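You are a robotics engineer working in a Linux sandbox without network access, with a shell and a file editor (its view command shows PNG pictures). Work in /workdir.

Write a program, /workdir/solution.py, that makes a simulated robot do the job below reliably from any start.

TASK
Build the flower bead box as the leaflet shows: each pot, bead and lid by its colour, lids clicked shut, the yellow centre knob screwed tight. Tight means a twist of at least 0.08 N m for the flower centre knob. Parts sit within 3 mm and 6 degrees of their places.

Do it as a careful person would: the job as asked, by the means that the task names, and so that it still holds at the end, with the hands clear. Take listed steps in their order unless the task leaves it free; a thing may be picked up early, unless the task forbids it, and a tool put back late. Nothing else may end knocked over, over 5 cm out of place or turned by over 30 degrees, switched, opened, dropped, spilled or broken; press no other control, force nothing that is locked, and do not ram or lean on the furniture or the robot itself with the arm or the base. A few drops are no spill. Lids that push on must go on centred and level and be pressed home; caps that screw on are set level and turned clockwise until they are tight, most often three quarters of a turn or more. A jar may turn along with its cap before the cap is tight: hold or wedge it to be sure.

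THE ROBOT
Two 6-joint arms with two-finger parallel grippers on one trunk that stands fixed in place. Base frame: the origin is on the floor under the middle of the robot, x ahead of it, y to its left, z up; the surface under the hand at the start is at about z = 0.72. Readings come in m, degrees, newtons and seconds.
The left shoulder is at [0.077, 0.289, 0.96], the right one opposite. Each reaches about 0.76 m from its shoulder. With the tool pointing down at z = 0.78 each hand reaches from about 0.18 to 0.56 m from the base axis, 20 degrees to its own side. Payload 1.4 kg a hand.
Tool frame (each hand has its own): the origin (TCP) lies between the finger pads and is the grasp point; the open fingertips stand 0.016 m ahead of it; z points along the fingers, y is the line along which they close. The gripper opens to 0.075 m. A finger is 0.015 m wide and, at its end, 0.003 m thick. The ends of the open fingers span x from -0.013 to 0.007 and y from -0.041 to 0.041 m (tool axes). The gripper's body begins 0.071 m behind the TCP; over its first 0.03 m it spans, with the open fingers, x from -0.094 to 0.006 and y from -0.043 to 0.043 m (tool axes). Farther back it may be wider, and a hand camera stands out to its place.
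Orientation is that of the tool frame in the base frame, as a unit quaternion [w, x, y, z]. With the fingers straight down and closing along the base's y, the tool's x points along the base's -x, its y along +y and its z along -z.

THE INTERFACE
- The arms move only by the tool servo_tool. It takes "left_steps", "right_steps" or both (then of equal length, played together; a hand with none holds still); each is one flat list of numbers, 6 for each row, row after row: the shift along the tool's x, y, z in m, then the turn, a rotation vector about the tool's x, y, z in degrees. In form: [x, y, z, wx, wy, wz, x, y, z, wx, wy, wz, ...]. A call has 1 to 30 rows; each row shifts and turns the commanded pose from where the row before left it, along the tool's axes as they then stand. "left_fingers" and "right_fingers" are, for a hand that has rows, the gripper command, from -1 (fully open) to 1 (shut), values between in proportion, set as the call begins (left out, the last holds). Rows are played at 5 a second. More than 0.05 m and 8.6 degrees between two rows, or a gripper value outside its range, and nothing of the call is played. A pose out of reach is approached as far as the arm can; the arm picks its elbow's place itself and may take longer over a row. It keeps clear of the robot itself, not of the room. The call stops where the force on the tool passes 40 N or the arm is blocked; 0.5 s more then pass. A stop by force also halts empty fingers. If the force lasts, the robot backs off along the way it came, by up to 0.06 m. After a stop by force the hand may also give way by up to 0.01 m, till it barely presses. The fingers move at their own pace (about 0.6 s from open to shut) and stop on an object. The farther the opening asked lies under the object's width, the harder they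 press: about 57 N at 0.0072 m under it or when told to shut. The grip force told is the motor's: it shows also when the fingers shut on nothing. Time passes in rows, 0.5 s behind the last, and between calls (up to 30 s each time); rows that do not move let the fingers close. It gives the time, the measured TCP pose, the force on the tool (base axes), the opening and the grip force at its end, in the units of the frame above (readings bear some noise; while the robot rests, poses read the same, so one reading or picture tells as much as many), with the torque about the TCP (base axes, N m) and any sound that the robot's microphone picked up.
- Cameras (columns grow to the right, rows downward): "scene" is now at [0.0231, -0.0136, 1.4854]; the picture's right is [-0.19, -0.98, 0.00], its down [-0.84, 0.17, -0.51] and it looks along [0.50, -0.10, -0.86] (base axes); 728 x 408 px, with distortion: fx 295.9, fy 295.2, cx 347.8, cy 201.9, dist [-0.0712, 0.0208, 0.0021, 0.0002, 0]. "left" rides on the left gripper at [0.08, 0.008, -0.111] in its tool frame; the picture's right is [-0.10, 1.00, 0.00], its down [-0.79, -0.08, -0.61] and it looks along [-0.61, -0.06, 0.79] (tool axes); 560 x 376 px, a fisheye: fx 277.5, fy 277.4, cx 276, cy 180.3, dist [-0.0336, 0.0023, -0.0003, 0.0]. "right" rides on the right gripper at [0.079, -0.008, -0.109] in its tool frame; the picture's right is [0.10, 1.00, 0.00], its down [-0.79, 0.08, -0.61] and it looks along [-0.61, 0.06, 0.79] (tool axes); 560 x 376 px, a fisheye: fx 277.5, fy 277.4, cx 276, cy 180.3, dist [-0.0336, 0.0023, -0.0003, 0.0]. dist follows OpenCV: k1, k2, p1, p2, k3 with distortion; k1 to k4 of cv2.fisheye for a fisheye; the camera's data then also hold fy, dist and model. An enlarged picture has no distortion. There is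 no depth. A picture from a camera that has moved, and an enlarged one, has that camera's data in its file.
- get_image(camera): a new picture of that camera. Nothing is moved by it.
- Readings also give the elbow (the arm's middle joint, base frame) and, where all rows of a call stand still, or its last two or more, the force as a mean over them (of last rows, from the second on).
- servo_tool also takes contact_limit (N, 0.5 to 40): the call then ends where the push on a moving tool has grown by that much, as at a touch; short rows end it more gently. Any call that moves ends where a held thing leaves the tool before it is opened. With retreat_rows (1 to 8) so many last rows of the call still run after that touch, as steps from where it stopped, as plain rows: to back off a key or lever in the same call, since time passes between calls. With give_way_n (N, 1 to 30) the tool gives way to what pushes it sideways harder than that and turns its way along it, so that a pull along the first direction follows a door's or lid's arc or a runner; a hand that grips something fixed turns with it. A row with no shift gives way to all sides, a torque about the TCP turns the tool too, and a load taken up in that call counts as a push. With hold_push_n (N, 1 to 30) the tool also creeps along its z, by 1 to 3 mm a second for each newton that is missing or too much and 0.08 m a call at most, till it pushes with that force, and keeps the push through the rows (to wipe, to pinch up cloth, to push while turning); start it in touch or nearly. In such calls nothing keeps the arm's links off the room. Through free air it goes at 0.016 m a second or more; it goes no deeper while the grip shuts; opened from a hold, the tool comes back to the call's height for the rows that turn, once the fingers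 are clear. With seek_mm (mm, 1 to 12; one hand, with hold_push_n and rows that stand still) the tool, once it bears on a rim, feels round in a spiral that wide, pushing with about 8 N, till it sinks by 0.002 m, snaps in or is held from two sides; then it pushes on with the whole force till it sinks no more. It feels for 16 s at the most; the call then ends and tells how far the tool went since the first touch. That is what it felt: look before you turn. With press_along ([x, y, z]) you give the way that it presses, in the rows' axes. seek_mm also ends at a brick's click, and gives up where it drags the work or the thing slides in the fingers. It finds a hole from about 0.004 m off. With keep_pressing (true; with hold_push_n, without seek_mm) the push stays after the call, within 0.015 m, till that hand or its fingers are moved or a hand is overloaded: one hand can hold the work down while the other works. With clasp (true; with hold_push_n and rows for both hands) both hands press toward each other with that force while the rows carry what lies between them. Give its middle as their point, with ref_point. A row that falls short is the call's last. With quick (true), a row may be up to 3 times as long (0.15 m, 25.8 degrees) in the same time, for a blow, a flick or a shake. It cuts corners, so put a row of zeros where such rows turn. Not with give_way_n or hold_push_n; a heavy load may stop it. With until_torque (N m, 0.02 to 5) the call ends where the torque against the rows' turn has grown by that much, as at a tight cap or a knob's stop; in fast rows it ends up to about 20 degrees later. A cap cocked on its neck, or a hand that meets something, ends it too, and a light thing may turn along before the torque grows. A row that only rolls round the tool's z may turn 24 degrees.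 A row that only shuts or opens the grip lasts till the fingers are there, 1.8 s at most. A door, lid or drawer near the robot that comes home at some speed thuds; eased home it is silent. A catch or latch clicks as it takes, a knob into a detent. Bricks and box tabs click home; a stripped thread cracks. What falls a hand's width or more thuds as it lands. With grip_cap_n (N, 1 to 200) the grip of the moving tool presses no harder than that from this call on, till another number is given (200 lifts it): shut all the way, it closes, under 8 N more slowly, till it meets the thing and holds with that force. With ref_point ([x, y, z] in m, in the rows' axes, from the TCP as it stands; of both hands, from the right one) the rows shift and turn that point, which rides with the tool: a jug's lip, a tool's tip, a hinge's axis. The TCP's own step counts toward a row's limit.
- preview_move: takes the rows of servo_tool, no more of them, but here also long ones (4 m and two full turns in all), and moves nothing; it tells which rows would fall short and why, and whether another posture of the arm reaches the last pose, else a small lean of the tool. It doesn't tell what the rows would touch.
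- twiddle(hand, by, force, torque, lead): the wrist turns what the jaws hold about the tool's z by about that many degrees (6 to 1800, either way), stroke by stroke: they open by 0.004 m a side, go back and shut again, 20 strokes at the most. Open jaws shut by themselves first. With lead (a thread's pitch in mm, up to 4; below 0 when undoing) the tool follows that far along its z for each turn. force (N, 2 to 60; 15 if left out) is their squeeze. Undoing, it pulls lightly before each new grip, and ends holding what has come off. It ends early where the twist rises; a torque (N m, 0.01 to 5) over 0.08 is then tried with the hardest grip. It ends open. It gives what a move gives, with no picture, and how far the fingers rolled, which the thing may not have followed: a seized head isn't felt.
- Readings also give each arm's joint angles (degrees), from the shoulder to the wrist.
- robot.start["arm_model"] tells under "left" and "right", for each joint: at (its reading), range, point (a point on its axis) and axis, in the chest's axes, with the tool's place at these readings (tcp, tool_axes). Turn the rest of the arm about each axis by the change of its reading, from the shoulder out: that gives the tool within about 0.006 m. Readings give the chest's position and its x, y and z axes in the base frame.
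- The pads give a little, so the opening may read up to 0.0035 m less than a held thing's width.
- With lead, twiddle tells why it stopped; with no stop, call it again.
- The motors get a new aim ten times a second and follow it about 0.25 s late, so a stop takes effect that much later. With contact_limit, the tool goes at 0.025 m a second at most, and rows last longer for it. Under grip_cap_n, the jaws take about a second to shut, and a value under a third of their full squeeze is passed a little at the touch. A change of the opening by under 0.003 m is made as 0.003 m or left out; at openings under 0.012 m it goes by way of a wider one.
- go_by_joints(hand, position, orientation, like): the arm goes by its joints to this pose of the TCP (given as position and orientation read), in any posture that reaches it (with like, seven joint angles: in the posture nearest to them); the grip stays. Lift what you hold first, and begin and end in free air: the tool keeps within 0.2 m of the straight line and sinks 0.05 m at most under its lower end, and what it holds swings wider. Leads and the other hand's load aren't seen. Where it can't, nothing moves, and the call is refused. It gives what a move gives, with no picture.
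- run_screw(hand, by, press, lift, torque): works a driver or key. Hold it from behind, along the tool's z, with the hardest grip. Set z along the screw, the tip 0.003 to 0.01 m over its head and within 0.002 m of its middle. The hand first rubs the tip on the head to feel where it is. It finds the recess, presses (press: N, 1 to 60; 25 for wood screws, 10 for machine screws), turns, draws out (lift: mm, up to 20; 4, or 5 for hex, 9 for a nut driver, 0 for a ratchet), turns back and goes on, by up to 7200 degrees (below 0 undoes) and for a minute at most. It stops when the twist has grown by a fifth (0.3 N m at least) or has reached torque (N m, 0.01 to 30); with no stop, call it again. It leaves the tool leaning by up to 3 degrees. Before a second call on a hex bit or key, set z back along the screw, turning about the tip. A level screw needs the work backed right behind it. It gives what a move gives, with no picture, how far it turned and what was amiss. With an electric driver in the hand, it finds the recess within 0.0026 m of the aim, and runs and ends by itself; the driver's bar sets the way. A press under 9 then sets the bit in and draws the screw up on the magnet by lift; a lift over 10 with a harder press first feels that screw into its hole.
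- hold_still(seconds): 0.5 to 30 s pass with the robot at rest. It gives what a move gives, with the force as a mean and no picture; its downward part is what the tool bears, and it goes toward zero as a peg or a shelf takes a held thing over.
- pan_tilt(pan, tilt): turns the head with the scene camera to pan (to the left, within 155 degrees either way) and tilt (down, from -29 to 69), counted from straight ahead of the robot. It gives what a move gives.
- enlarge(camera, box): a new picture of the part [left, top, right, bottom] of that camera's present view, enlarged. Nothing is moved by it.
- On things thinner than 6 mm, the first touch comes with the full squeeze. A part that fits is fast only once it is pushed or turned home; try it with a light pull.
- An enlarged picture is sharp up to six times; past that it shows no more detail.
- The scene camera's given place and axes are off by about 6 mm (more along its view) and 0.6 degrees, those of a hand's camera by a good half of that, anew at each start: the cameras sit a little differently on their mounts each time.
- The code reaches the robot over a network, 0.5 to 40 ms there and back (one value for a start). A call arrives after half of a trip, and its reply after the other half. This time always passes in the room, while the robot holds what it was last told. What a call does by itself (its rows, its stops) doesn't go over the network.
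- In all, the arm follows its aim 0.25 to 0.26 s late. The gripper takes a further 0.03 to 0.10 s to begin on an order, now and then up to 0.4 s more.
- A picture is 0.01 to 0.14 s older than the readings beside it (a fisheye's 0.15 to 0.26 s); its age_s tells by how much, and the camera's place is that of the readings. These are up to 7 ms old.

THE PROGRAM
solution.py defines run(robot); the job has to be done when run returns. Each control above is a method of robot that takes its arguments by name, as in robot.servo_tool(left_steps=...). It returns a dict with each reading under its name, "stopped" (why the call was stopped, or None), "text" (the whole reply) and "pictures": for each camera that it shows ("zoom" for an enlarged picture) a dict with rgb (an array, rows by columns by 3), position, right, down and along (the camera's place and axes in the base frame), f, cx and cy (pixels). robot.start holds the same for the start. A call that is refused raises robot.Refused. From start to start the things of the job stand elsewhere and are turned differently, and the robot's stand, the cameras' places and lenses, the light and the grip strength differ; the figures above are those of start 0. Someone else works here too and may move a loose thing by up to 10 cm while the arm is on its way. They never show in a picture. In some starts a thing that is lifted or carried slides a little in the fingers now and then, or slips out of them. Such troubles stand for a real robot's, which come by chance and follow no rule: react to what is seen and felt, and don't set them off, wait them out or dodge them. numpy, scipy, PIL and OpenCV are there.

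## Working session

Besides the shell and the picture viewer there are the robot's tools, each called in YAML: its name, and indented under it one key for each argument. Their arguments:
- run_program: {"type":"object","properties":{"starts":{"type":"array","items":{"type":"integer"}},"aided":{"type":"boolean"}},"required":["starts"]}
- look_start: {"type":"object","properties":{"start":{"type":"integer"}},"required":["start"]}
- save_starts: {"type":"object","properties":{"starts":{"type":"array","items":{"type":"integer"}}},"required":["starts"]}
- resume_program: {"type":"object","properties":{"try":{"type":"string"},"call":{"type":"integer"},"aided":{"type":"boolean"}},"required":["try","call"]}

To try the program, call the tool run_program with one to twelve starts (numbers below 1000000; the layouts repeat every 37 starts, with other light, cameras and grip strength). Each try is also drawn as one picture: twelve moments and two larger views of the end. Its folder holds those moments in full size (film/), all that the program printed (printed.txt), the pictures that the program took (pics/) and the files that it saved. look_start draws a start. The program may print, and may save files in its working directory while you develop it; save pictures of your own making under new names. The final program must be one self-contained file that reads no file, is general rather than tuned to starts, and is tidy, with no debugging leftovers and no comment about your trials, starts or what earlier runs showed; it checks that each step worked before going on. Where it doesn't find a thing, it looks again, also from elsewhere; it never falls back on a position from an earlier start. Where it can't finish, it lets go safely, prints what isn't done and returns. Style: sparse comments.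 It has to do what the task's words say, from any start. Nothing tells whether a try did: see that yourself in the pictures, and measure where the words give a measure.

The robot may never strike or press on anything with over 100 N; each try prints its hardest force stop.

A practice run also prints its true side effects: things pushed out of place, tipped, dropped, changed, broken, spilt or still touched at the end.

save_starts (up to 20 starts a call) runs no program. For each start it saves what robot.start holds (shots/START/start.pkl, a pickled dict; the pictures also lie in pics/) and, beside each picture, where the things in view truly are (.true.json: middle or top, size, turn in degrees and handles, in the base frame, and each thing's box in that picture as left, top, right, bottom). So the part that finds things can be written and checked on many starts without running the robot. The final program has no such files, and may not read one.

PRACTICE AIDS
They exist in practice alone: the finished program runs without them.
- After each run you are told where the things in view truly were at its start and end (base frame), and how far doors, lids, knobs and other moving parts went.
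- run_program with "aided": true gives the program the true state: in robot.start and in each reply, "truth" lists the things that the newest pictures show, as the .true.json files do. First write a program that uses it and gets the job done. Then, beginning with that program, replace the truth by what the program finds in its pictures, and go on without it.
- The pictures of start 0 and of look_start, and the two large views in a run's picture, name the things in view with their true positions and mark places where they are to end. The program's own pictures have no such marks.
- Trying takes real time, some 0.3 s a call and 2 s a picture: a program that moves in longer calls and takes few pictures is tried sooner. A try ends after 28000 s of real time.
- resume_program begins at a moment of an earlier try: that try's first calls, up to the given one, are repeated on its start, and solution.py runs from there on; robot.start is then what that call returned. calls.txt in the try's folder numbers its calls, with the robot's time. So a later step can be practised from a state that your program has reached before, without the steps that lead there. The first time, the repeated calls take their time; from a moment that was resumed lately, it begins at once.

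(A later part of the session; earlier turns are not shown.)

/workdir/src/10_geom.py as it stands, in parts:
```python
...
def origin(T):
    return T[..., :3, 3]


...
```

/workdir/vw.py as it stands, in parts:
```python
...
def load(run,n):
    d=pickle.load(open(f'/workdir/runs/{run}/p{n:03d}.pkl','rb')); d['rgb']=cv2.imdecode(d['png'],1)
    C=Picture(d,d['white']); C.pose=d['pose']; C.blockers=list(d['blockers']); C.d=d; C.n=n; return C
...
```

run_program:
  starts: [0,6,7,15,9,16,2,3]
  aided: true

```text
start 0: the program ran to its end; ended at 557 s after 362 calls; force stops 1, the hardest at 40 N; side effects: none; picture: runs/021_start0/film.png
truly, at the start (base frame, m): flower box foot middle [0.526, -0.08, 0.751], turned -90.0 degrees; round bead middle [0.475, 0.065, 0.734], turned -155.0 degrees; petal pot middle [0.45, 0.203, 0.738], turned -120.0 degrees; petal pot middle [0.535, 0.246, 0.738], turned -50.0 degrees; round bead middle [0.37, -0.25, 0.728], turned 59.0 degrees; round bead middle [0.353, -0.205, 0.728], turned -62.0 degrees; petal pot middle [0.539, 0.162, 0.738], turned -105.0 degrees; petal pot middle [0.539, 0.073, 0.738], turned -70.0 degrees; round bead middle [0.377, 0.061, 0.728], turned 74.0 degrees; petal pot middle [0.43, 0.29, 0.738], turned 36.0 degrees; round bead middle [0.394, 0.107, 0.729], turned -93.0 degrees; petal lid middle [0.449, -0.307, 0.738], turned -75.0 degrees; petal lid middle [0.535, -0.412, 0.738], turned -125.0 degrees; petal lid middle [0.539, -0.234, 0.738], turned -100.0 degrees; petal lid middle [0.54, -0.323, 0.738], turned -65.0 degrees; petal lid middle [0.449, -0.388, 0.738], turned -110.0 degrees
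truly, at the end (base frame, m): flower box foot middle [0.309, 0.004, 0.745], turned -89.0 degrees; round bead middle [0.475, 0.065, 0.734], turned -155.0 degrees; petal pot middle [0.45, 0.203, 0.738], turned -120.0 degrees; petal pot middle [0.319, 0.054, 0.743], turned -17.0 degrees; round bead middle [0.37, -0.25, 0.728], turned 59.0 degrees; round bead middle [0.353, -0.205, 0.728], turned -62.0 degrees; petal pot middle [0.539, 0.162, 0.738], turned -105.0 degrees; petal pot middle [0.26, 0.034, 0.743], turned 55.0 degrees; round bead middle [0.256, 0.038, 0.743], turned -122.0 degrees; petal pot middle [0.43, 0.29, 0.738], turned 36.0 degrees; round bead middle [0.321, 0.061, 0.743], turned -174.0 degrees; petal lid middle [0.449, -0.307, 0.738], turned -75.0 degrees; petal lid middle [0.535, -0.412, 0.738], turned -125.0 degrees; petal lid middle [0.539, -0.234, 0.738], turned -100.0 degrees; petal lid middle [0.54, -0.323, 0.738], turned -65.0 degrees; petal lid middle [0.449, -0.388, 0.738], turned -110.0 degrees
Trouble: the purple bead is not where it was
Trouble: stopped in row 3 (left hand): the force on the tool passed its limit at 40 N (the readings are from after the stop); the commanded pose is now the measured one
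Trouble: the purple bead is not where it was
Trouble: the blue bead does not sit in its place
Trouble: no way to bring the blue bead
Trouble: no way to bring the blue bead
Trouble: no way to bring the blue bead
Trouble: no way to bring the blue bead
Stopped: no way to bring the blue bead. Not done: the blue bead.

start 6: the program ran to its end; ended at 370 s after 239 calls; force stops 0; side effects: none; picture: runs/021_start6/film.png
truly, at the start (base frame, m): flower box foot middle [0.576, -0.08, 0.751], turned -90.0 degrees; round bead middle [0.469, 0.09, 0.734], turned -173.0 degrees; petal pot middle [0.5, 0.203, 0.738], turned -120.0 degrees; petal pot middle [0.585, 0.246, 0.738], turned -50.0 degrees; round bead middle [0.535, -0.252, 0.734], turned -7.0 degrees; round bead middle [0.442, -0.186, 0.729], turned 95.0 degrees; petal pot middle [0.589, 0.162, 0.738], turned -105.0 degrees; petal pot middle [0.589, 0.073, 0.738], turned -70.0 degrees; round bead middle [0.485, 0.035, 0.734], turned -90.0 degrees; petal pot middle [0.566, 0.342, 0.738], turned 36.0 degrees; round bead middle [0.464, 0.134, 0.734], turned 15.0 degrees; petal lid middle [0.499, -0.307, 0.738], turned -75.0 degrees; petal lid middle [0.589, -0.403, 0.738], turned 83.0 degrees; petal lid middle [0.588, -0.215, 0.738], turned -11.0 degrees; petal lid middle [0.59, -0.323, 0.738], turned -65.0 degrees; petal lid middle [0.499, -0.388, 0.738], turned -110.0 degrees
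truly, at the end (base frame, m): flower box foot middle [0.336, -0.01, 0.745], turned -90.0 degrees; round bead middle [0.469, 0.09, 0.734], turned -173.0 degrees; petal pot middle [0.5, 0.203, 0.738], turned -120.0 degrees; petal pot middle [0.346, 0.04, 0.743], turned -18.0 degrees; round bead middle [0.535, -0.252, 0.734], turned -7.0 degrees; round bead middle [0.442, -0.186, 0.729], turned 95.0 degrees; petal pot middle [0.589, 0.162, 0.738], turned -105.0 degrees; petal pot middle [0.589, 0.073, 0.738], turned -70.0 degrees; round bead middle [0.474, 0.062, 0.734], turned 135.0 degrees; petal pot middle [0.388, 0.373, 0.732], turned -91.0 degrees; round bead middle [0.464, 0.134, 0.734], turned 14.0 degrees; petal lid middle [0.499, -0.307, 0.738], turned -75.0 degrees; petal lid middle [0.589, -0.403, 0.738], turned 83.0 degrees; petal lid middle [0.588, -0.215, 0.738], turned -11.0 degrees; petal lid middle [0.59, -0.323, 0.738], turned -65.0 degrees; petal lid middle [0.499, -0.388, 0.738], turned -110.0 degrees
Trouble: the teal pot does not line up
Trouble: something lies where the teal pot was to go
Trouble: something lies where the teal pot was to go
Trouble: something lies where the teal pot was to go
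Trouble: something lies where the teal pot was to go
Stopped: something lies where the teal pot was to go. Not done: the teal pot.

start 7: the program ran to its end; ended at 457 s after 332 calls; force stops 0; side effects: none; picture: runs/021_start7/film.png
truly, at the start (base frame, m): flower box foot middle [0.526, -0.08, 0.751], turned -90.0 degrees; round bead middle [0.3, 0.056, 0.728], turned 28.0 degrees; petal pot middle [0.45, 0.203, 0.738], turned -120.0 degrees; petal pot middle [0.549, 0.314, 0.738], turned 117.0 degrees; round bead middle [0.393, -0.225, 0.728], turned 91.0 degrees; round bead middle [0.389, -0.175, 0.729], turned -89.0 degrees; petal pot middle [0.539, 0.162, 0.738], turned -105.0 degrees; petal pot middle [0.504, 0.083, 0.738], turned -157.0 degrees; round bead middle [0.435, 0.035, 0.734], turned -90.0 degrees; petal pot middle [0.441, 0.338, 0.738], turned 119.0 degrees; round bead middle [0.333, 0.148, 0.728], turned 41.0 degrees; petal lid middle [0.449, -0.307, 0.738], turned -75.0 degrees; petal lid middle [0.535, -0.412, 0.738], turned -125.0 degrees; petal lid middle [0.539, -0.234, 0.738], turned -100.0 degrees; petal lid middle [0.54, -0.323, 0.738], turned -65.0 degrees; petal lid middle [0.449, -0.388, 0.738], turned -110.0 degrees
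truly, at the end (base frame, m): flower box foot middle [0.307, -0.005, 0.745], turned -91.0 degrees; round bead middle [0.36, -0.004, 0.743], turned 26.0 degrees; petal pot middle [0.45, 0.203, 0.738], turned -120.0 degrees; petal pot middle [0.549, 0.314, 0.738], turned 117.0 degrees; round bead middle [0.393, -0.225, 0.728], turned 91.0 degrees; round bead middle [0.389, -0.175, 0.729], turned -89.0 degrees; petal pot middle [0.354, -0.005, 0.743], turned -91.0 degrees; petal pot middle [0.504, 0.083, 0.738], turned -157.0 degrees; round bead middle [0.435, 0.035, 0.734], turned -90.0 degrees; petal pot middle [0.259, -0.035, 0.743], turned 125.0 degrees; round bead middle [0.333, 0.148, 0.728], turned 41.0 degrees; petal lid middle [0.449, -0.307, 0.738], turned -75.0 degrees; petal lid middle [0.535, -0.412, 0.738], turned -125.0 degrees; petal lid middle [0.539, -0.234, 0.738], turned -100.0 degrees; petal lid middle [0.54, -0.323, 0.738], turned -65.0 degrees; petal lid middle [0.449, -0.388, 0.738], turned -110.0 degrees
Trouble: no clear way for the left arm
Trouble: the red bead does not sit in its place
Trouble: no way to bring the red bead
Trouble: no way to bring the red bead
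Trouble: no way to bring the red bead
Trouble: no way to bring the red bead
Stopped: no way to bring the red bead. Not done: the red bead.

start 15: the program ran to its end; ended at 1029 s after 627 calls; force stops 0; side effects: none; picture: runs/021_start15/film.png
truly, at the start (base frame, m): flower box foot middle [0.526, 0.02, 0.751], turned -90.0 degrees; round bead middle [0.344, 0.227, 0.728], turned -69.0 degrees; petal pot middle [0.44, 0.288, 0.738], turned -169.0 degrees; petal pot middle [0.528, 0.348, 0.738], turned 112.0 degrees; round bead middle [0.433, -0.106, 0.734], turned 167.0 degrees; round bead middle [0.36, -0.066, 0.729], turned 107.0 degrees; petal pot middle [0.528, 0.261, 0.738], turned 42.0 degrees; petal pot middle [0.539, 0.173, 0.738], turned -70.0 degrees; round bead middle [0.394, 0.118, 0.729], turned 148.0 degrees; petal pot middle [0.511, 0.436, 0.738], turned 136.0 degrees; round bead middle [0.364, 0.287, 0.728], turned -30.0 degrees; petal lid middle [0.449, -0.207, 0.738], turned -75.0 degrees; petal lid middle [0.535, -0.312, 0.738], turned -125.0 degrees; petal lid middle [0.539, -0.134, 0.738], turned -100.0 degrees; petal lid middle [0.54, -0.223, 0.738], turned -65.0 degrees; petal lid middle [0.449, -0.288, 0.738], turned -110.0 degrees
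truly, at the end (base frame, m): flower box foot middle [0.309, -0.007, 0.745], turned -161.0 degrees; round bead middle [0.344, 0.227, 0.728], turned -69.0 degrees; petal pot middle [0.44, 0.288, 0.738], turned -169.0 degrees; petal pot middle [0.528, 0.348, 0.738], turned 112.0 degrees; round bead middle [0.433, -0.106, 0.734], turned 167.0 degrees; round bead middle [0.258, 0.031, 0.743], turned -46.0 degrees; petal pot middle [0.528, 0.261, 0.738], turned 42.0 degrees; petal pot middle [0.322, 0.048, 0.743], turned -17.0 degrees; round bead middle [0.323, 0.054, 0.743], turned 55.0 degrees; petal pot middle [0.263, 0.028, 0.743], turned 55.0 degrees; round bead middle [0.364, 0.287, 0.728], turned -30.0 degrees; petal lid middle [0.449, -0.207, 0.738], turned -75.0 degrees; petal lid middle [0.535, -0.312, 0.738], turned -125.0 degrees; petal lid middle [0.263, 0.028, 0.761], turned 55.0 degrees; petal lid middle [0.322, 0.048, 0.761], turned -16.0 degrees; petal lid middle [0.449, -0.288, 0.738], turned -110.0 degrees
Trouble: stopped in row 7 (left hand): the held thing left the tool; the commanded pose is now the measured one
The box is built.

start 9: the program ran to its end; ended at 1056 s after 672 calls; force stops 0; side effects: none; picture: runs/021_start9/film.png
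truly, at the start (base frame, m): flower box foot middle [0.476, -0.13, 0.751], turned -90.0 degrees; round bead middle [0.321, 0.044, 0.728], turned 120.0 degrees; petal pot middle [0.4, 0.153, 0.738], turned -120.0 degrees; petal pot middle [0.485, 0.196, 0.738], turned -50.0 degrees; round bead middle [0.333, -0.286, 0.728], turned -79.0 degrees; round bead middle [0.36, -0.22, 0.734], turned -132.0 degrees; petal pot middle [0.489, 0.112, 0.738], turned -105.0 degrees; petal pot middle [0.457, 0.015, 0.738], turned 46.0 degrees; round bead middle [0.385, -0.015, 0.734], turned -90.0 degrees; petal pot middle [0.408, 0.273, 0.738], turned 11.0 degrees; round bead middle [0.181, -0.022, 0.728], turned 90.0 degrees; petal lid middle [0.399, -0.357, 0.738], turned -75.0 degrees; petal lid middle [0.494, -0.477, 0.738], turned -73.0 degrees; petal lid middle [0.489, -0.284, 0.738], turned -100.0 degrees; petal lid middle [0.49, -0.373, 0.738], turned -65.0 degrees; petal lid middle [0.399, -0.438, 0.738], turned -110.0 degrees
truly, at the end (base frame, m): flower box foot middle [0.426, -0.028, 0.751], turned -89.0 degrees; petal pot middle [0.437, -0.078, 0.749], turned -161.0 degrees; petal pot middle [0.485, 0.196, 0.738], turned -50.0 degrees; round bead middle [0.439, -0.085, 0.749], turned -150.0 degrees; round bead middle [0.36, -0.22, 0.734], turned -132.0 degrees; petal pot middle [0.473, -0.028, 0.749], turned -89.0 degrees; petal pot middle [0.253, -0.003, 0.732], turned -30.0 degrees; round bead middle [0.304, 0.121, 0.728], turned -90.0 degrees; petal pot middle [0.408, 0.273, 0.738], turned 11.0 degrees; round bead middle [0.181, -0.022, 0.728], turned 90.0 degrees; petal lid middle [0.473, -0.028, 0.767], turned -90.0 degrees; petal lid middle [0.437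, -0.078, 0.767], turned -161.0 degrees; petal lid middle [0.489, -0.284, 0.738], turned -100.0 degrees; petal lid middle [0.489, -0.373, 0.738], turned -65.0 degrees; petal lid middle [0.399, -0.438, 0.738], turned -110.0 degrees; flower centre knob middle [0.42, -0.028, 0.775], turned -149.0 degrees
Trouble: the blue pot is not where it was
The box is built.

start 16: the program ran to its end; ended at 426 s after 255 calls; force stops 0; side effects: none; picture: runs/021_start16/film.png
truly, at the start (base frame, m): flower box foot middle [0.357, 0.077, 0.751], turned 84.0 degrees; round bead middle [0.363, 0.261, 0.734], turned -102.0 degrees; petal pot middle [0.4, 0.353, 0.738], turned -120.0 degrees; petal pot middle [0.49, 0.385, 0.738], turned 75.0 degrees; round bead middle [0.295, -0.153, 0.728], turned 82.0 degrees; round bead middle [0.302, -0.07, 0.728], turned 70.0 degrees; petal pot middle [0.489, 0.312, 0.738], turned -105.0 degrees; petal pot middle [0.489, 0.223, 0.738], turned -70.0 degrees; round bead middle [0.36, 0.202, 0.734], turned -75.0 degrees; petal pot middle [0.4, 0.48, 0.738], turned 59.0 degrees; round bead middle [0.313, 0.283, 0.728], turned 15.0 degrees; petal lid middle [0.399, -0.157, 0.738], turned -75.0 degrees; petal lid middle [0.485, -0.262, 0.738], turned -125.0 degrees; petal lid middle [0.489, -0.084, 0.738], turned -100.0 degrees; petal lid middle [0.49, -0.173, 0.738], turned -65.0 degrees; petal lid middle [0.399, -0.238, 0.738], turned -110.0 degrees
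truly, at the end (base frame, m): flower box foot middle [0.423, 0.013, 0.751], turned 128.0 degrees; round bead middle [0.363, 0.261, 0.734], turned -102.0 degrees; petal pot middle [0.383, 0.046, 0.749], turned 56.0 degrees; petal pot middle [0.49, 0.385, 0.738], turned 75.0 degrees; round bead middle [0.371, 0.055, 0.75], turned 38.0 degrees; round bead middle [0.444, 0.073, 0.749], turned -125.0 degrees; petal pot middle [0.489, 0.312, 0.738], turned -105.0 degrees; petal pot middle [0.489, 0.223, 0.738], turned -70.0 degrees; round bead middle [0.36, 0.202, 0.734], turned -75.0 degrees; petal pot middle [0.442, 0.067, 0.749], turned -17.0 degrees; round bead middle [0.313, 0.283, 0.728], turned 15.0 degrees; petal lid middle [0.399, -0.157, 0.738], turned -75.0 degrees; petal lid middle [0.485, -0.262, 0.738], turned -125.0 degrees; petal lid middle [0.294, -0.426, 0.732], turned -90.0 degrees; petal lid middle [0.49, -0.173, 0.738], turned -65.0 degrees; petal lid middle [0.399, -0.238, 0.738], turned -110.0 degrees
Trouble: out of reach
Trouble: no room for the orange bead
Trouble: no room for the orange bead
Trouble: no room for the orange bead
Trouble: no room for the orange bead
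Stopped: no room for the orange bead. Not done: the orange bead.

start 2: the program ran to its end; ended at 292 s after 144 calls; force stops 0; side effects: none; picture: runs/021_start2/film.png
truly, at the start (base frame, m): flower box foot middle [0.526, 0.07, 0.751], turned -90.0 degrees; round bead middle [0.424, 0.218, 0.734], turned 5.0 degrees; petal pot middle [0.45, 0.353, 0.738], turned -120.0 degrees; petal pot middle [0.535, 0.396, 0.738], turned -50.0 degrees; round bead middle [0.358, -0.111, 0.728], turned -20.0 degrees; round bead middle [0.435, -0.045, 0.734], turned -90.0 degrees; petal pot middle [0.539, 0.312, 0.738], turned -105.0 degrees; petal pot middle [0.539, 0.223, 0.738], turned -70.0 degrees; round bead middle [0.435, 0.185, 0.734], turned -90.0 degrees; petal pot middle [0.44, 0.448, 0.738], turned 11.0 degrees; round bead middle [0.478, 0.269, 0.734], turned 99.0 degrees; petal lid middle [0.435, -0.122, 0.738], turned -68.0 degrees; petal lid middle [0.535, -0.262, 0.738], turned -125.0 degrees; petal lid middle [0.523, -0.081, 0.738], turned -58.0 degrees; petal lid middle [0.54, -0.173, 0.738], turned -65.0 degrees; petal lid middle [0.449, -0.238, 0.738], turned -110.0 degrees
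truly, at the end (base frame, m): flower box foot middle [0.568, 0.061, 0.751], turned -90.0 degrees; round bead middle [0.424, 0.218, 0.734], turned 5.0 degrees; petal pot middle [0.45, 0.353, 0.738], turned -120.0 degrees; petal pot middle [0.535, 0.396, 0.738], turned -50.0 degrees; round bead middle [0.358, -0.111, 0.728], turned -20.0 degrees; round bead middle [0.435, -0.045, 0.734], turned -90.0 degrees; petal pot middle [0.539, 0.312, 0.738], turned -105.0 degrees; petal pot middle [0.539, 0.223, 0.738], turned -70.0 degrees; round bead middle [0.435, 0.185, 0.734], turned -90.0 degrees; petal pot middle [0.44, 0.448, 0.738], turned 11.0 degrees; round bead middle [0.478, 0.269, 0.734], turned 99.0 degrees; petal lid middle [0.435, -0.122, 0.738], turned -68.0 degrees; petal lid middle [0.535, -0.262, 0.738], turned -125.0 degrees; petal lid middle [0.523, -0.081, 0.738], turned -58.0 degrees; petal lid middle [0.54, -0.173, 0.738], turned -65.0 degrees; petal lid middle [0.449, -0.238, 0.738], turned -110.0 degrees
Trouble: the right hand does not see the foot
Trouble: the right hand does not see the foot
Trouble: the right hand does not see the foot
Trouble: the right hand does not see the foot
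Trouble: the right hand does not see the foot
Stopped: the right hand does not see the foot. Not done: finding the parts.

start 3: the program ran to its end; ended at 45 s after 23 calls; force stops 0; side effects: none; picture: runs/021_start3/film.png
truly, at the start (base frame, m): flower box foot middle [0.526, -0.08, 0.751], turned -90.0 degrees; round bead middle [0.286, 0.045, 0.728], turned -175.0 degrees; petal pot middle [0.45, 0.203, 0.738], turned -120.0 degrees; petal pot middle [0.533, 0.233, 0.738], turned 77.0 degrees; round bead middle [0.371, -0.31, 0.728], turned -26.0 degrees; round bead middle [0.435, -0.195, 0.734], turned -90.0 degrees; petal pot middle [0.539, 0.162, 0.738], turned -105.0 degrees; petal pot middle [0.539, 0.073, 0.738], turned -70.0 degrees; round bead middle [0.453, 0.037, 0.734], turned 39.0 degrees; petal pot middle [0.43, 0.308, 0.738], turned 166.0 degrees; round bead middle [0.374, 0.189, 0.728], turned -75.0 degrees; petal lid middle [0.449, -0.307, 0.738], turned -75.0 degrees; petal lid middle [0.535, -0.412, 0.738], turned -125.0 degrees; petal lid middle [0.539, -0.234, 0.738], turned -100.0 degrees; petal lid middle [0.54, -0.323, 0.738], turned -65.0 degrees; petal lid middle [0.449, -0.388, 0.738], turned -110.0 degrees
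truly, at the end (base frame, m): flower box foot middle [0.565, -0.099, 0.751], turned -90.0 degrees; round bead middle [0.286, 0.045, 0.728], turned -175.0 degrees; petal pot middle [0.45, 0.203, 0.738], turned -120.0 degrees; round bead middle [0.371, -0.31, 0.728], turned -26.0 degrees; round bead middle [0.435, -0.195, 0.734], turned -90.0 degrees; petal pot middle [0.539, 0.162, 0.738], turned -105.0 degrees; petal pot middle [0.539, 0.073, 0.738], turned -70.0 degrees; round bead middle [0.453, 0.037, 0.734], turned 39.0 degrees; petal pot middle [0.43, 0.308, 0.738], turned 166.0 degrees; round bead middle [0.374, 0.189, 0.728], turned -75.0 degrees; petal lid middle [0.449, -0.307, 0.738], turned -75.0 degrees; petal lid middle [0.535, -0.412, 0.738], turned -125.0 degrees; petal lid middle [0.539, -0.234, 0.738], turned -100.0 degrees; petal lid middle [0.54, -0.323, 0.738], turned -65.0 degrees; petal lid middle [0.449, -0.388, 0.738], turned -110.0 degrees; flower centre knob middle [0.46, -0.475, 0.735], turned -90.0 degrees
Trouble: no clear way for the left arm
Trouble: no clear way for the left arm
Trouble: no clear way for the left arm
Trouble: no clear way for the left arm
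Trouble: no clear way for the left arm
Stopped: no clear way for the left arm. Not done: finding the parts.
```

```bash
cd /workdir && for s in 0 6 7 15 9 16 2 3; do echo "== $s"; grep -E "STEP|END|TROUBLE" runs/021_start$s/log.txt | cut -c1-110; done
```

```text
== 0
0 STEP finding the parts real 0 cpu 1
75 STEP the foot real 149 cpu 30
201 STEP the purple pot real 331 cpu 38
243 STEP the blue pot real 396 cpu 40
306 STEP the purple bead real 487 cpu 43
319 TROUBLE the purple bead is not where it was
349 TROUBLE stopped in row 3 (left hand): the force on the tool passed its limit at 40 N (the readings are fro
365 TROUBLE the purple bead is not where it was
482 STEP the blue bead real 724 cpu 57
541 TROUBLE the blue bead does not sit in its place
546 TROUBLE no way to bring the blue bead
546 TROUBLE no way to bring the blue bead
546 TROUBLE no way to bring the blue bead
546 TROUBLE no way to bring the blue bead
546 END real 839 cpu 70
== 6
0 STEP finding the parts real 0 cpu 1
73 STEP the foot real 156 cpu 32
156 STEP the purple pot real 282 cpu 39
194 STEP the teal pot real 341 cpu 40
286 TROUBLE the teal pot does not line up
306 TROUBLE something lies where the teal pot was to go
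321 TROUBLE something lies where the teal pot was to go
336 TROUBLE something lies where the teal pot was to go
352 TROUBLE something lies where the teal pot was to go
352 END real 572 cpu 43
== 7
0 STEP finding the parts real 0 cpu 1
33 TROUBLE no clear way for the left arm
96 STEP the foot real 197 cpu 39
224 STEP the red pot real 397 cpu 49
277 STEP the teal pot real 480 cpu 51
316 STEP the red bead real 536 cpu 52
441 TROUBLE the red bead does not sit in its place
446 TROUBLE no way to bring the red bead
446 TROUBLE no way to bring the red bead
446 TROUBLE no way to bring the red bead
446 TROUBLE no way to bring the red bead
446 END real 782 cpu 68
== 15
0 STEP finding the parts real 0 cpu 1
74 STEP the foot real 148 cpu 29
141 TROUBLE stopped in row 7 (left hand): the held thing left the tool; the commanded pose is now the measured
229 STEP the blue pot real 371 cpu 41
284 STEP the teal pot real 449 cpu 42
337 STEP the blue bead real 528 cpu 44
426 STEP the teal bead real 665 cpu 47
568 STEP the blue lid real 851 cpu 52
638 STEP the teal lid real 957 cpu 54
696 STEP the knob real 1063 cpu 57
1022 END real 1665 cpu 66
== 9
0 STEP finding the parts real 0 cpu 1
86 STEP the foot real 173 cpu 33
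103 TROUBLE the blue pot is not where it was
280 STEP the red pot real 467 cpu 46
363 STEP the orange pot real 609 cpu 50
405 STEP the red bead real 683 cpu 51
488 STEP the orange bead real 808 cpu 54
538 STEP the red lid real 882 cpu 56
651 STEP the orange lid real 1106 cpu 61
714 STEP the knob real 1216 cpu 63
1048 END real 2127 cpu 72
== 16
0 STEP finding the parts real 0 cpu 1
100 STEP the foot real 194 cpu 42
212 STEP the teal pot real 387 cpu 49
254 STEP the orange pot real 453 cpu 50
310 STEP the teal bead real 543 cpu 52
380 STEP the orange bead real 652 cpu 55
416 TROUBLE out of reach
419 TROUBLE no room for the orange bead
419 TROUBLE no room for the orange bead
419 TROUBLE no room for the orange bead
419 TROUBLE no room for the orange bead
419 END real 708 cpu 56
== 2
0 STEP finding the parts real 0 cpu 1
74 TROUBLE the right hand does not see the foot
143 TROUBLE the right hand does not see the foot
189 TROUBLE the right hand does not see the foot
234 TROUBLE the right hand does not see the foot
280 TROUBLE the right hand does not see the foot
280 END real 535 cpu 131
== 3
0 STEP finding the parts real 0 cpu 1
39 TROUBLE no clear way for the left arm
39 TROUBLE no clear way for the left arm
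39 TROUBLE no clear way for the left arm
39 TROUBLE no clear way for the left arm
39 TROUBLE no clear way for the left arm
39 END real 93 cpu 20
```

```bash
cd /workdir && cat vw.py lib.py; grep -v -E "settle|nudge|drift" runs/021_start2/log.txt | cut -c1-200 | head -60; grep -v -E "settle|nudge|drift" runs/021_start3/log.txt | cut -c1-200 | grep -v "see .* \(pot\|lid\|knob\)" | head -50
```

```text
from lib import *
import lib
def load(run,n):
    d=pickle.load(open(f'/workdir/runs/{run}/p{n:03d}.pkl','rb')); d['rgb']=cv2.imdecode(d['png'],1)
    C=Picture(d,d['white']); C.pose=d['pose']; C.blockers=list(d['blockers']); C.d=d; C.n=n; return C
def fits(run):
    out=[]; f=open(f'/workdir/runs/{run}/fits.pkl','rb')
    while True:
        try: out.append(pickle.load(f))
        except EOFError: return out
def view(run,ns,cols=3,w=520,marks=True):
    F=fits(run); ims=[]
    for n in ns:
        C=load(run,n); im=cv2.resize(C.rgb,None,fx=2,fy=2,interpolation=cv2.INTER_CUBIC)
        im=(255*(im/255/ (np.percentile(im,99.5)/255)).clip(0,1)**0.8).astype(np.uint8)
        for tag,k,T,q in F:
            if k==n and marks:
                kind=tag.split()[-1]; kind='foot' if kind not in SHAPES else kind
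                draw(C,SHAPES[kind],T,2,im,(255,255,0) if kind!='foot' else (0,255,0))
        cv2.putText(im,str(n),(10,50),0,1.6,(255,255,255),3); ims.append(im)
    save(ims,min(cols,len(ims)),w=w)
if __name__=='__main__':
    a=sys.argv; view(a[1],[int(x) for x in a[3:]],*[int(x) for x in a[2].split(':')])
import glob,pickle,sys,time,os
from PIL import Image
import numpy as np
np.set_printoptions(precision=4,suppress=True,linewidth=200)
for _f in sorted(glob.glob('/workdir/src/*.py')): exec(compile(open(_f).read(),_f,'exec'))
def log(*a): print(*a)
def draw(C,shape,T,s=2,im=None,col=(255,255,0)):
    if im is None: im=cv2.resize(C.rgb,None,fx=s,fy=s,interpolation=cv2.INTER_CUBIC)
    for u in C.project(apply(T,C.edges(shape,T)[:,:3])): cv2.circle(im,(int((u[0]+0.5)*s*4-2),int((u[1]+0.5)*s*4-2)),4,col,-1,cv2.LINE_AA,2)
    return im
def save(ims,cols=None,out='/workdir/m.png',w=None):
    if w: ims=[cv2.resize(i,(w,int(w*i.shape[0]/i.shape[1])),interpolation=cv2.INTER_AREA) for i in ims]
    cols=cols or len(ims); h=max(i.shape[0] for i in ims); w=max(i.shape[1] for i in ims)
    W=np.zeros((h*((len(ims)+cols-1)//cols),w*cols,3),np.uint8)
    for k,i in enumerate(ims): W[k//cols*h:k//cols*h+i.shape[0],k%cols*w:k%cols*w+i.shape[1]]=i
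    Image.fromarray(W).save(out)
def shapefit(make,x0,free,pics,Ts,slack=(0.02,0.02,0.02,10,10,10),rounds=6,reach=1.5e-3):
    """alternates pose fits and a joint linearised step on shape parameters (edge counts may vary)"""
    x=np.array(x0,float); Ts=list(Ts); T0=list(Ts)
    for it in range(rounds):
        sh=make(x); H=np.eye(len(free))*0.3; g=np.zeros(len(free)); qs=[]; rs=[]
        for i,C in enumerate(pics):
            Ts[i],q=C.fit(sh,Ts[i],reach if it<rounds-2 else reach/4,slack,T0[i]); qs.append(q)
            E,uv,n,w=C.last; T=Ts[i]; P=apply(T,E[:,:3]); now=C.project(P); r=((uv-now)*n).sum(1); rs.append(np.sqrt((w*r*r).sum()/w.sum()))
            G=np.stack([((C.project(P+1e-5*d)-now)*n).sum(1)*1e5 for d in np.eye(3)],1); J=np.c_[G,np.cross(P-origin(T),G)]
            eye=apply(inv(T),C.eye); A=sh.edges(eye); idx=[np.argmin(np.abs(A-e).sum(1)) for e in E]; S=[]
            for k in free:
                y=x.copy(); y[k]+=1e-4; B=make(y).edges(eye); S.append((((B-A)[idx,:3]@T[:3,:3].T)*G).sum(1)/1e-4 if len(A)==len(B) else 0*r)
            S=np.array(S).T; JJ=(J.T*w)@J+np.diag(1/np.r_[slack[:3],np.radians(slack[3:])]**2); JS=(J.T*w)@S
            H+=(S.T*w)@S-JS.T@np.linalg.solve(JJ,JS); g+=S.T@(w*r)-JS.T@np.linalg.solve(JJ,J.T@(w*r))*0
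        x[free]+=np.linalg.solve(H,g)
    print('x',x.round(2),'sd',np.sqrt(np.diag(np.linalg.inv(H))).round(2),'q',np.round(qs,2),'rms',np.round(rs,2))
    return x,Ts
0 STEP finding the parts real 0 cpu 1
6   see foot p5 q 0.882 [520.4  71.3 730.8] yaw 0.3 tilt 0.4
6   see red pot p1 q 0.505 [ 435.9 -118.9  726.1] yaw 21.5 tilt 0.0
6   see red lid p1 q 0.99 [ 445.2 -121.6  726.4] yaw 23.5 tilt 0.1
6   see purple pot p1 q 0.544 [ 450.5 -238.1  726.1] yaw -19.3 tilt 0.1
6   see purple lid p1 q 0.981 [ 459.8 -243.6  726.4] yaw -19.3 tilt 0.1
6   see red pot p2 q 0.522 [ 435.8 -118.9  726.1] yaw 21.9 tilt 0.1
6   see red lid p2 q 1.0 [ 445.2 -121.5  726.4] yaw 20.8 tilt 0.1
6   see teal pot p3 q 0.973 [438.7 459.6 727. ] yaw 101.5 tilt 0.1
6   see red pot p4 q 0.522 [ 435.5 -118.9  726.3] yaw 21.8 tilt 0.1
6   see red lid p4 q 0.99 [ 444.7 -121.4  726.4] yaw 23.7 tilt 0.1
6   see purple pot p4 q 0.523 [ 450.2 -238.   726.2] yaw -19.0 tilt 0.1
6   see purple lid p4 q 0.981 [ 459.3 -243.5  726.4] yaw -19.3 tilt 0.1
6   see blue pot p4 q 0.548 [ 539.4 -168.2  726.1] yaw 24.3 tilt 0.1
6   see blue lid p4 q 0.961 [ 550.8 -172.1  726.4] yaw 25.3 tilt 0.1
6   see teal pot p4 q 0.571 [522.2 -76.8 725.9] yaw 31.4 tilt 0.0
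6   see teal lid p4 q 0.971 [533.1 -78.5 726.4] yaw 32.9 tilt 0.1
6   see orange pot p4 q 0.503 [ 535.1 -262.5  726.1] yaw -33.2 tilt 0.1
6   see orange lid p4 q 0.981 [ 546.5 -268.6  726.3] yaw -36.0 tilt 0.1
6   see yellow knob p4 q 0.75 [ 465.3 -329.6  726.4] yaw 17.9 tilt 0.1
6   see red pot p5 q 0.527 [ 435.4 -118.9  726.3] yaw 21.5 tilt 0.1
6   see red lid p5 q 0.961 [ 444.9 -121.4  726.4] yaw 21.1 tilt 0.1
6   see blue pot p5 q 0.995 [547.1 228.5 727. ] yaw 20.1 tilt 0.2
6   see teal pot p5 q 0.565 [522.1 -76.8 725.9] yaw 30.7 tilt 0.0
6   see teal lid p5 q 0.961 [533.1 -78.6 726.4] yaw 31.9 tilt 0.2
6   see red pot p6 q 1.0 [546.6 314.5 726.9] yaw -15.2 tilt 0.1
6   see purple pot p6 q 0.995 [541.  405.4 727. ] yaw 40.0 tilt 0.2
6   see blue pot p6 q 1.0 [547.1 228.5 727. ] yaw 20.2 tilt 0.2
6   see teal pot p6 q 0.995 [438.4 459.5 727.1] yaw 101.5 tilt 0.2
6   see orange pot p6 q 0.99 [455.1 354.5 727.1] yaw -29.7 tilt 0.1
14   see purple pot p7 q 0.878 [531.7 392.  726. ] yaw 34.8 tilt 0.0
14   see purple pot p7 q 0.793 [ 426.5 -234.1  725.9] yaw -18.0 tilt 0.0
14   see blue pot p7 q 0.885 [ 512.5 -163.4  725.9] yaw 27.1 tilt 0.0
14   see teal pot p7 q 0.875 [433.9 446.1 726. ] yaw 99.1 tilt 0.0
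14   see yellow knob p7 q 0.985 [ 438.1 -341.5  726.4] yaw 10.2 tilt 0.0
14 fingertips left 1.0 [ 0.0045 -0.0003 -0.0052]
17   see calibration p9 q 0.869 [516.   73.  723.9] yaw -2.1 tilt 2.1
17   learn left 1 [ 0.1 -0.1  0.1 -2.   0.4 -0.  -6.8  2.8 -0.4 -0.  -0.1  0. ] last [ 0.   0.   0.   0.1 -0.1  0. ]
24   see calibration p10 q 0.891 [520.2  71.6 725. ] yaw -2.1 tilt 0.6
24   learn left 2 [ 0.3 -0.2  0.1 -1.9  1.   2.  -6.7  2.1 -0.4  0.2 -0.1 -0. ] last [ 0.   0.2 -0.3  0.2  0.1  0.2]
32   see calibration p11 q 0.625 [559.   66.1 728.1] yaw -0.2 tilt 2.1
32   learn left 3 [  1.1  -8.5  17.5 -11.8   0.2  -1.3  17.2  -4.4  10.8   0.1  -0.2   0.2] last [14.3  1.4 -0.8  2.1 -8.3  0.6]
40   see calibration p12 q 0.356 [547.1  66.5 738.6] yaw -2.1 tilt 0.9
49   see red pot p13 q 0.812 [594.7 395.9 726.1] yaw -116.8 tilt 0.1
49   see red pot p13 q 0.508 [ 427.3 -106.   726.1] yaw 18.0 tilt 0.0
49   see red lid p13 q 0.942 [ 434.8 -103.7  726.4] yaw 21.0 tilt 0.1
49   see purple pot p13 q 0.909 [598.4 516.8 726. ] yaw -134.7 tilt 0.0
49   see blue pot p13 q 0.88 [583.8 284.8 726. ] yaw 16.4 tilt 0.0
49   see orange pot p13 q 0.755 [494.9 456.5 726.1] yaw 0.3 tilt 0.0
49   see orange lid p13 q 0.747 [501.6 473.5 726.3] yaw -119.3 tilt 0.0
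49 fingertips right 1.0 [ 0.0016 -0.0025 -0.0028]
53   see calibration p15 q 0.586 [557.8  80.9 732. ] yaw 1.0 tilt 4.0
60   see calibration p16 q 0.463 [565.5  80.4 735.4] yaw 0.4 tilt 3.0
67   see calibration p17 q 0.505 [557.5  80.1 736.2] yaw 1.9 tilt 4.3
74   see calibration p18 q 0.902 [554.3  82.4 724.4] yaw 1.2 tilt 5.1
74   learn right 1 [  2.8  -0.1   1.    2.    4.5   0.3 -18.2  -3.7   0.    0.   -0.1   0. ] last [ 0.   0.  -0.   0.2 -0.   0. ]
74 TROUBLE the right hand does not see the foot
84   see foot p23 q 0.892 [563.2  62.4 730.7] yaw 0.6 tilt 0.5
84   see red pot p19 q 0.527 [ 435.9 -118.8  726.1] yaw 22.1 tilt 0.0
84   see red lid p19 q 1.0 [ 445.  -121.6  726.4] yaw 23.2 tilt 0.1
0 STEP finding the parts real 0 cpu 1
6   see foot p5 q 0.908 [521.9 -80.3 729.8] yaw 0.5 tilt 0.3
13 fingertips left 1.0 [-0.0007 -0.0009  0.0016]
17   see calibration p9 q 0.553 [ 523.  -103.7  740.3] yaw 0.4 tilt 1.7
24   see calibration p10 q 0.638 [ 552.4 -118.9  740.4] yaw 4.0 tilt 3.4
24   learn left 1 [  0.4   0.4   1.8   1.6   2.7   2.5 -22.3  13.   -0.3   0.   -0.1  -0.1] last [ 0.   0.   0.   0.2 -0.1  0. ]
32   see calibration p11 q 0.928 [528.8 -83.2 724.2] yaw 3.7 tilt 1.7
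32   learn left 2 [  1.1  -1.1   4.8   0.6   4.    4.1 -18.3   8.6   1.6   0.1   0.9   0.1] last [ 1.2  0.1 -4.  -0.2  1.9 -5.1]
39   see calibration p12 q 0.41 [ 558.2 -101.3  744.2] yaw 0.5 tilt 5.4
39 TROUBLE no clear way for the left arm
39 TROUBLE no clear way for the left arm
39 TROUBLE no clear way for the left arm
39 TROUBLE no clear way for the left arm
39 TROUBLE no clear way for the left arm
39 END real 93 cpu 20
```

```bash
cd /workdir && python3 vw.py 021_start3 4:480 9 10 11 12 && cp m.png m1.png && python3 vw.py 021_start2 4:480 9 10 11 12 15 16 17 18 && python3 - <<'EOF'
from vw import *
for run,ns in (('021_start3',[7,9,10,11,12]),('021_start2',[7,9,10,11,12,15])):
    for n in ns:
        d=load(run,n).d; print(run,n,[t['centre'] for t in d['truth'] or [] if 'foot' in t['name']], origin(d['tool']))
EOF
```

```text
021_start3 7 [[0.526, -0.08, 0.751]] [0.2902 0.1315 0.9034]
021_start3 9 [[0.526, -0.08, 0.751]] [ 0.4614 -0.0406  0.8412]
021_start3 10 [[0.565, -0.099, 0.751]] [ 0.4342 -0.0979  0.8396]
021_start3 11 [[0.565, -0.099, 0.751]] [ 0.4457 -0.029   0.8247]
021_start3 12 [[0.565, -0.099, 0.751]] [ 0.5119 -0.0053  0.8496]
021_start2 7 [[0.526, 0.07, 0.751]] [0.2896 0.1308 0.9037]
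021_start2 9 [[0.526, 0.07, 0.751]] [0.4708 0.0882 0.8503]
021_start2 10 [[0.526, 0.07, 0.751]] [0.4667 0.045  0.8465]
021_start2 11 [[0.568, 0.061, 0.751]] [0.4365 0.1028 0.8323]
021_start2 12 [[0.568, 0.061, 0.751]] [0.4996 0.1049 0.8564]
021_start2 15 [[0.568, 0.061, 0.751]] [0.4683 0.0344 0.8388]
```

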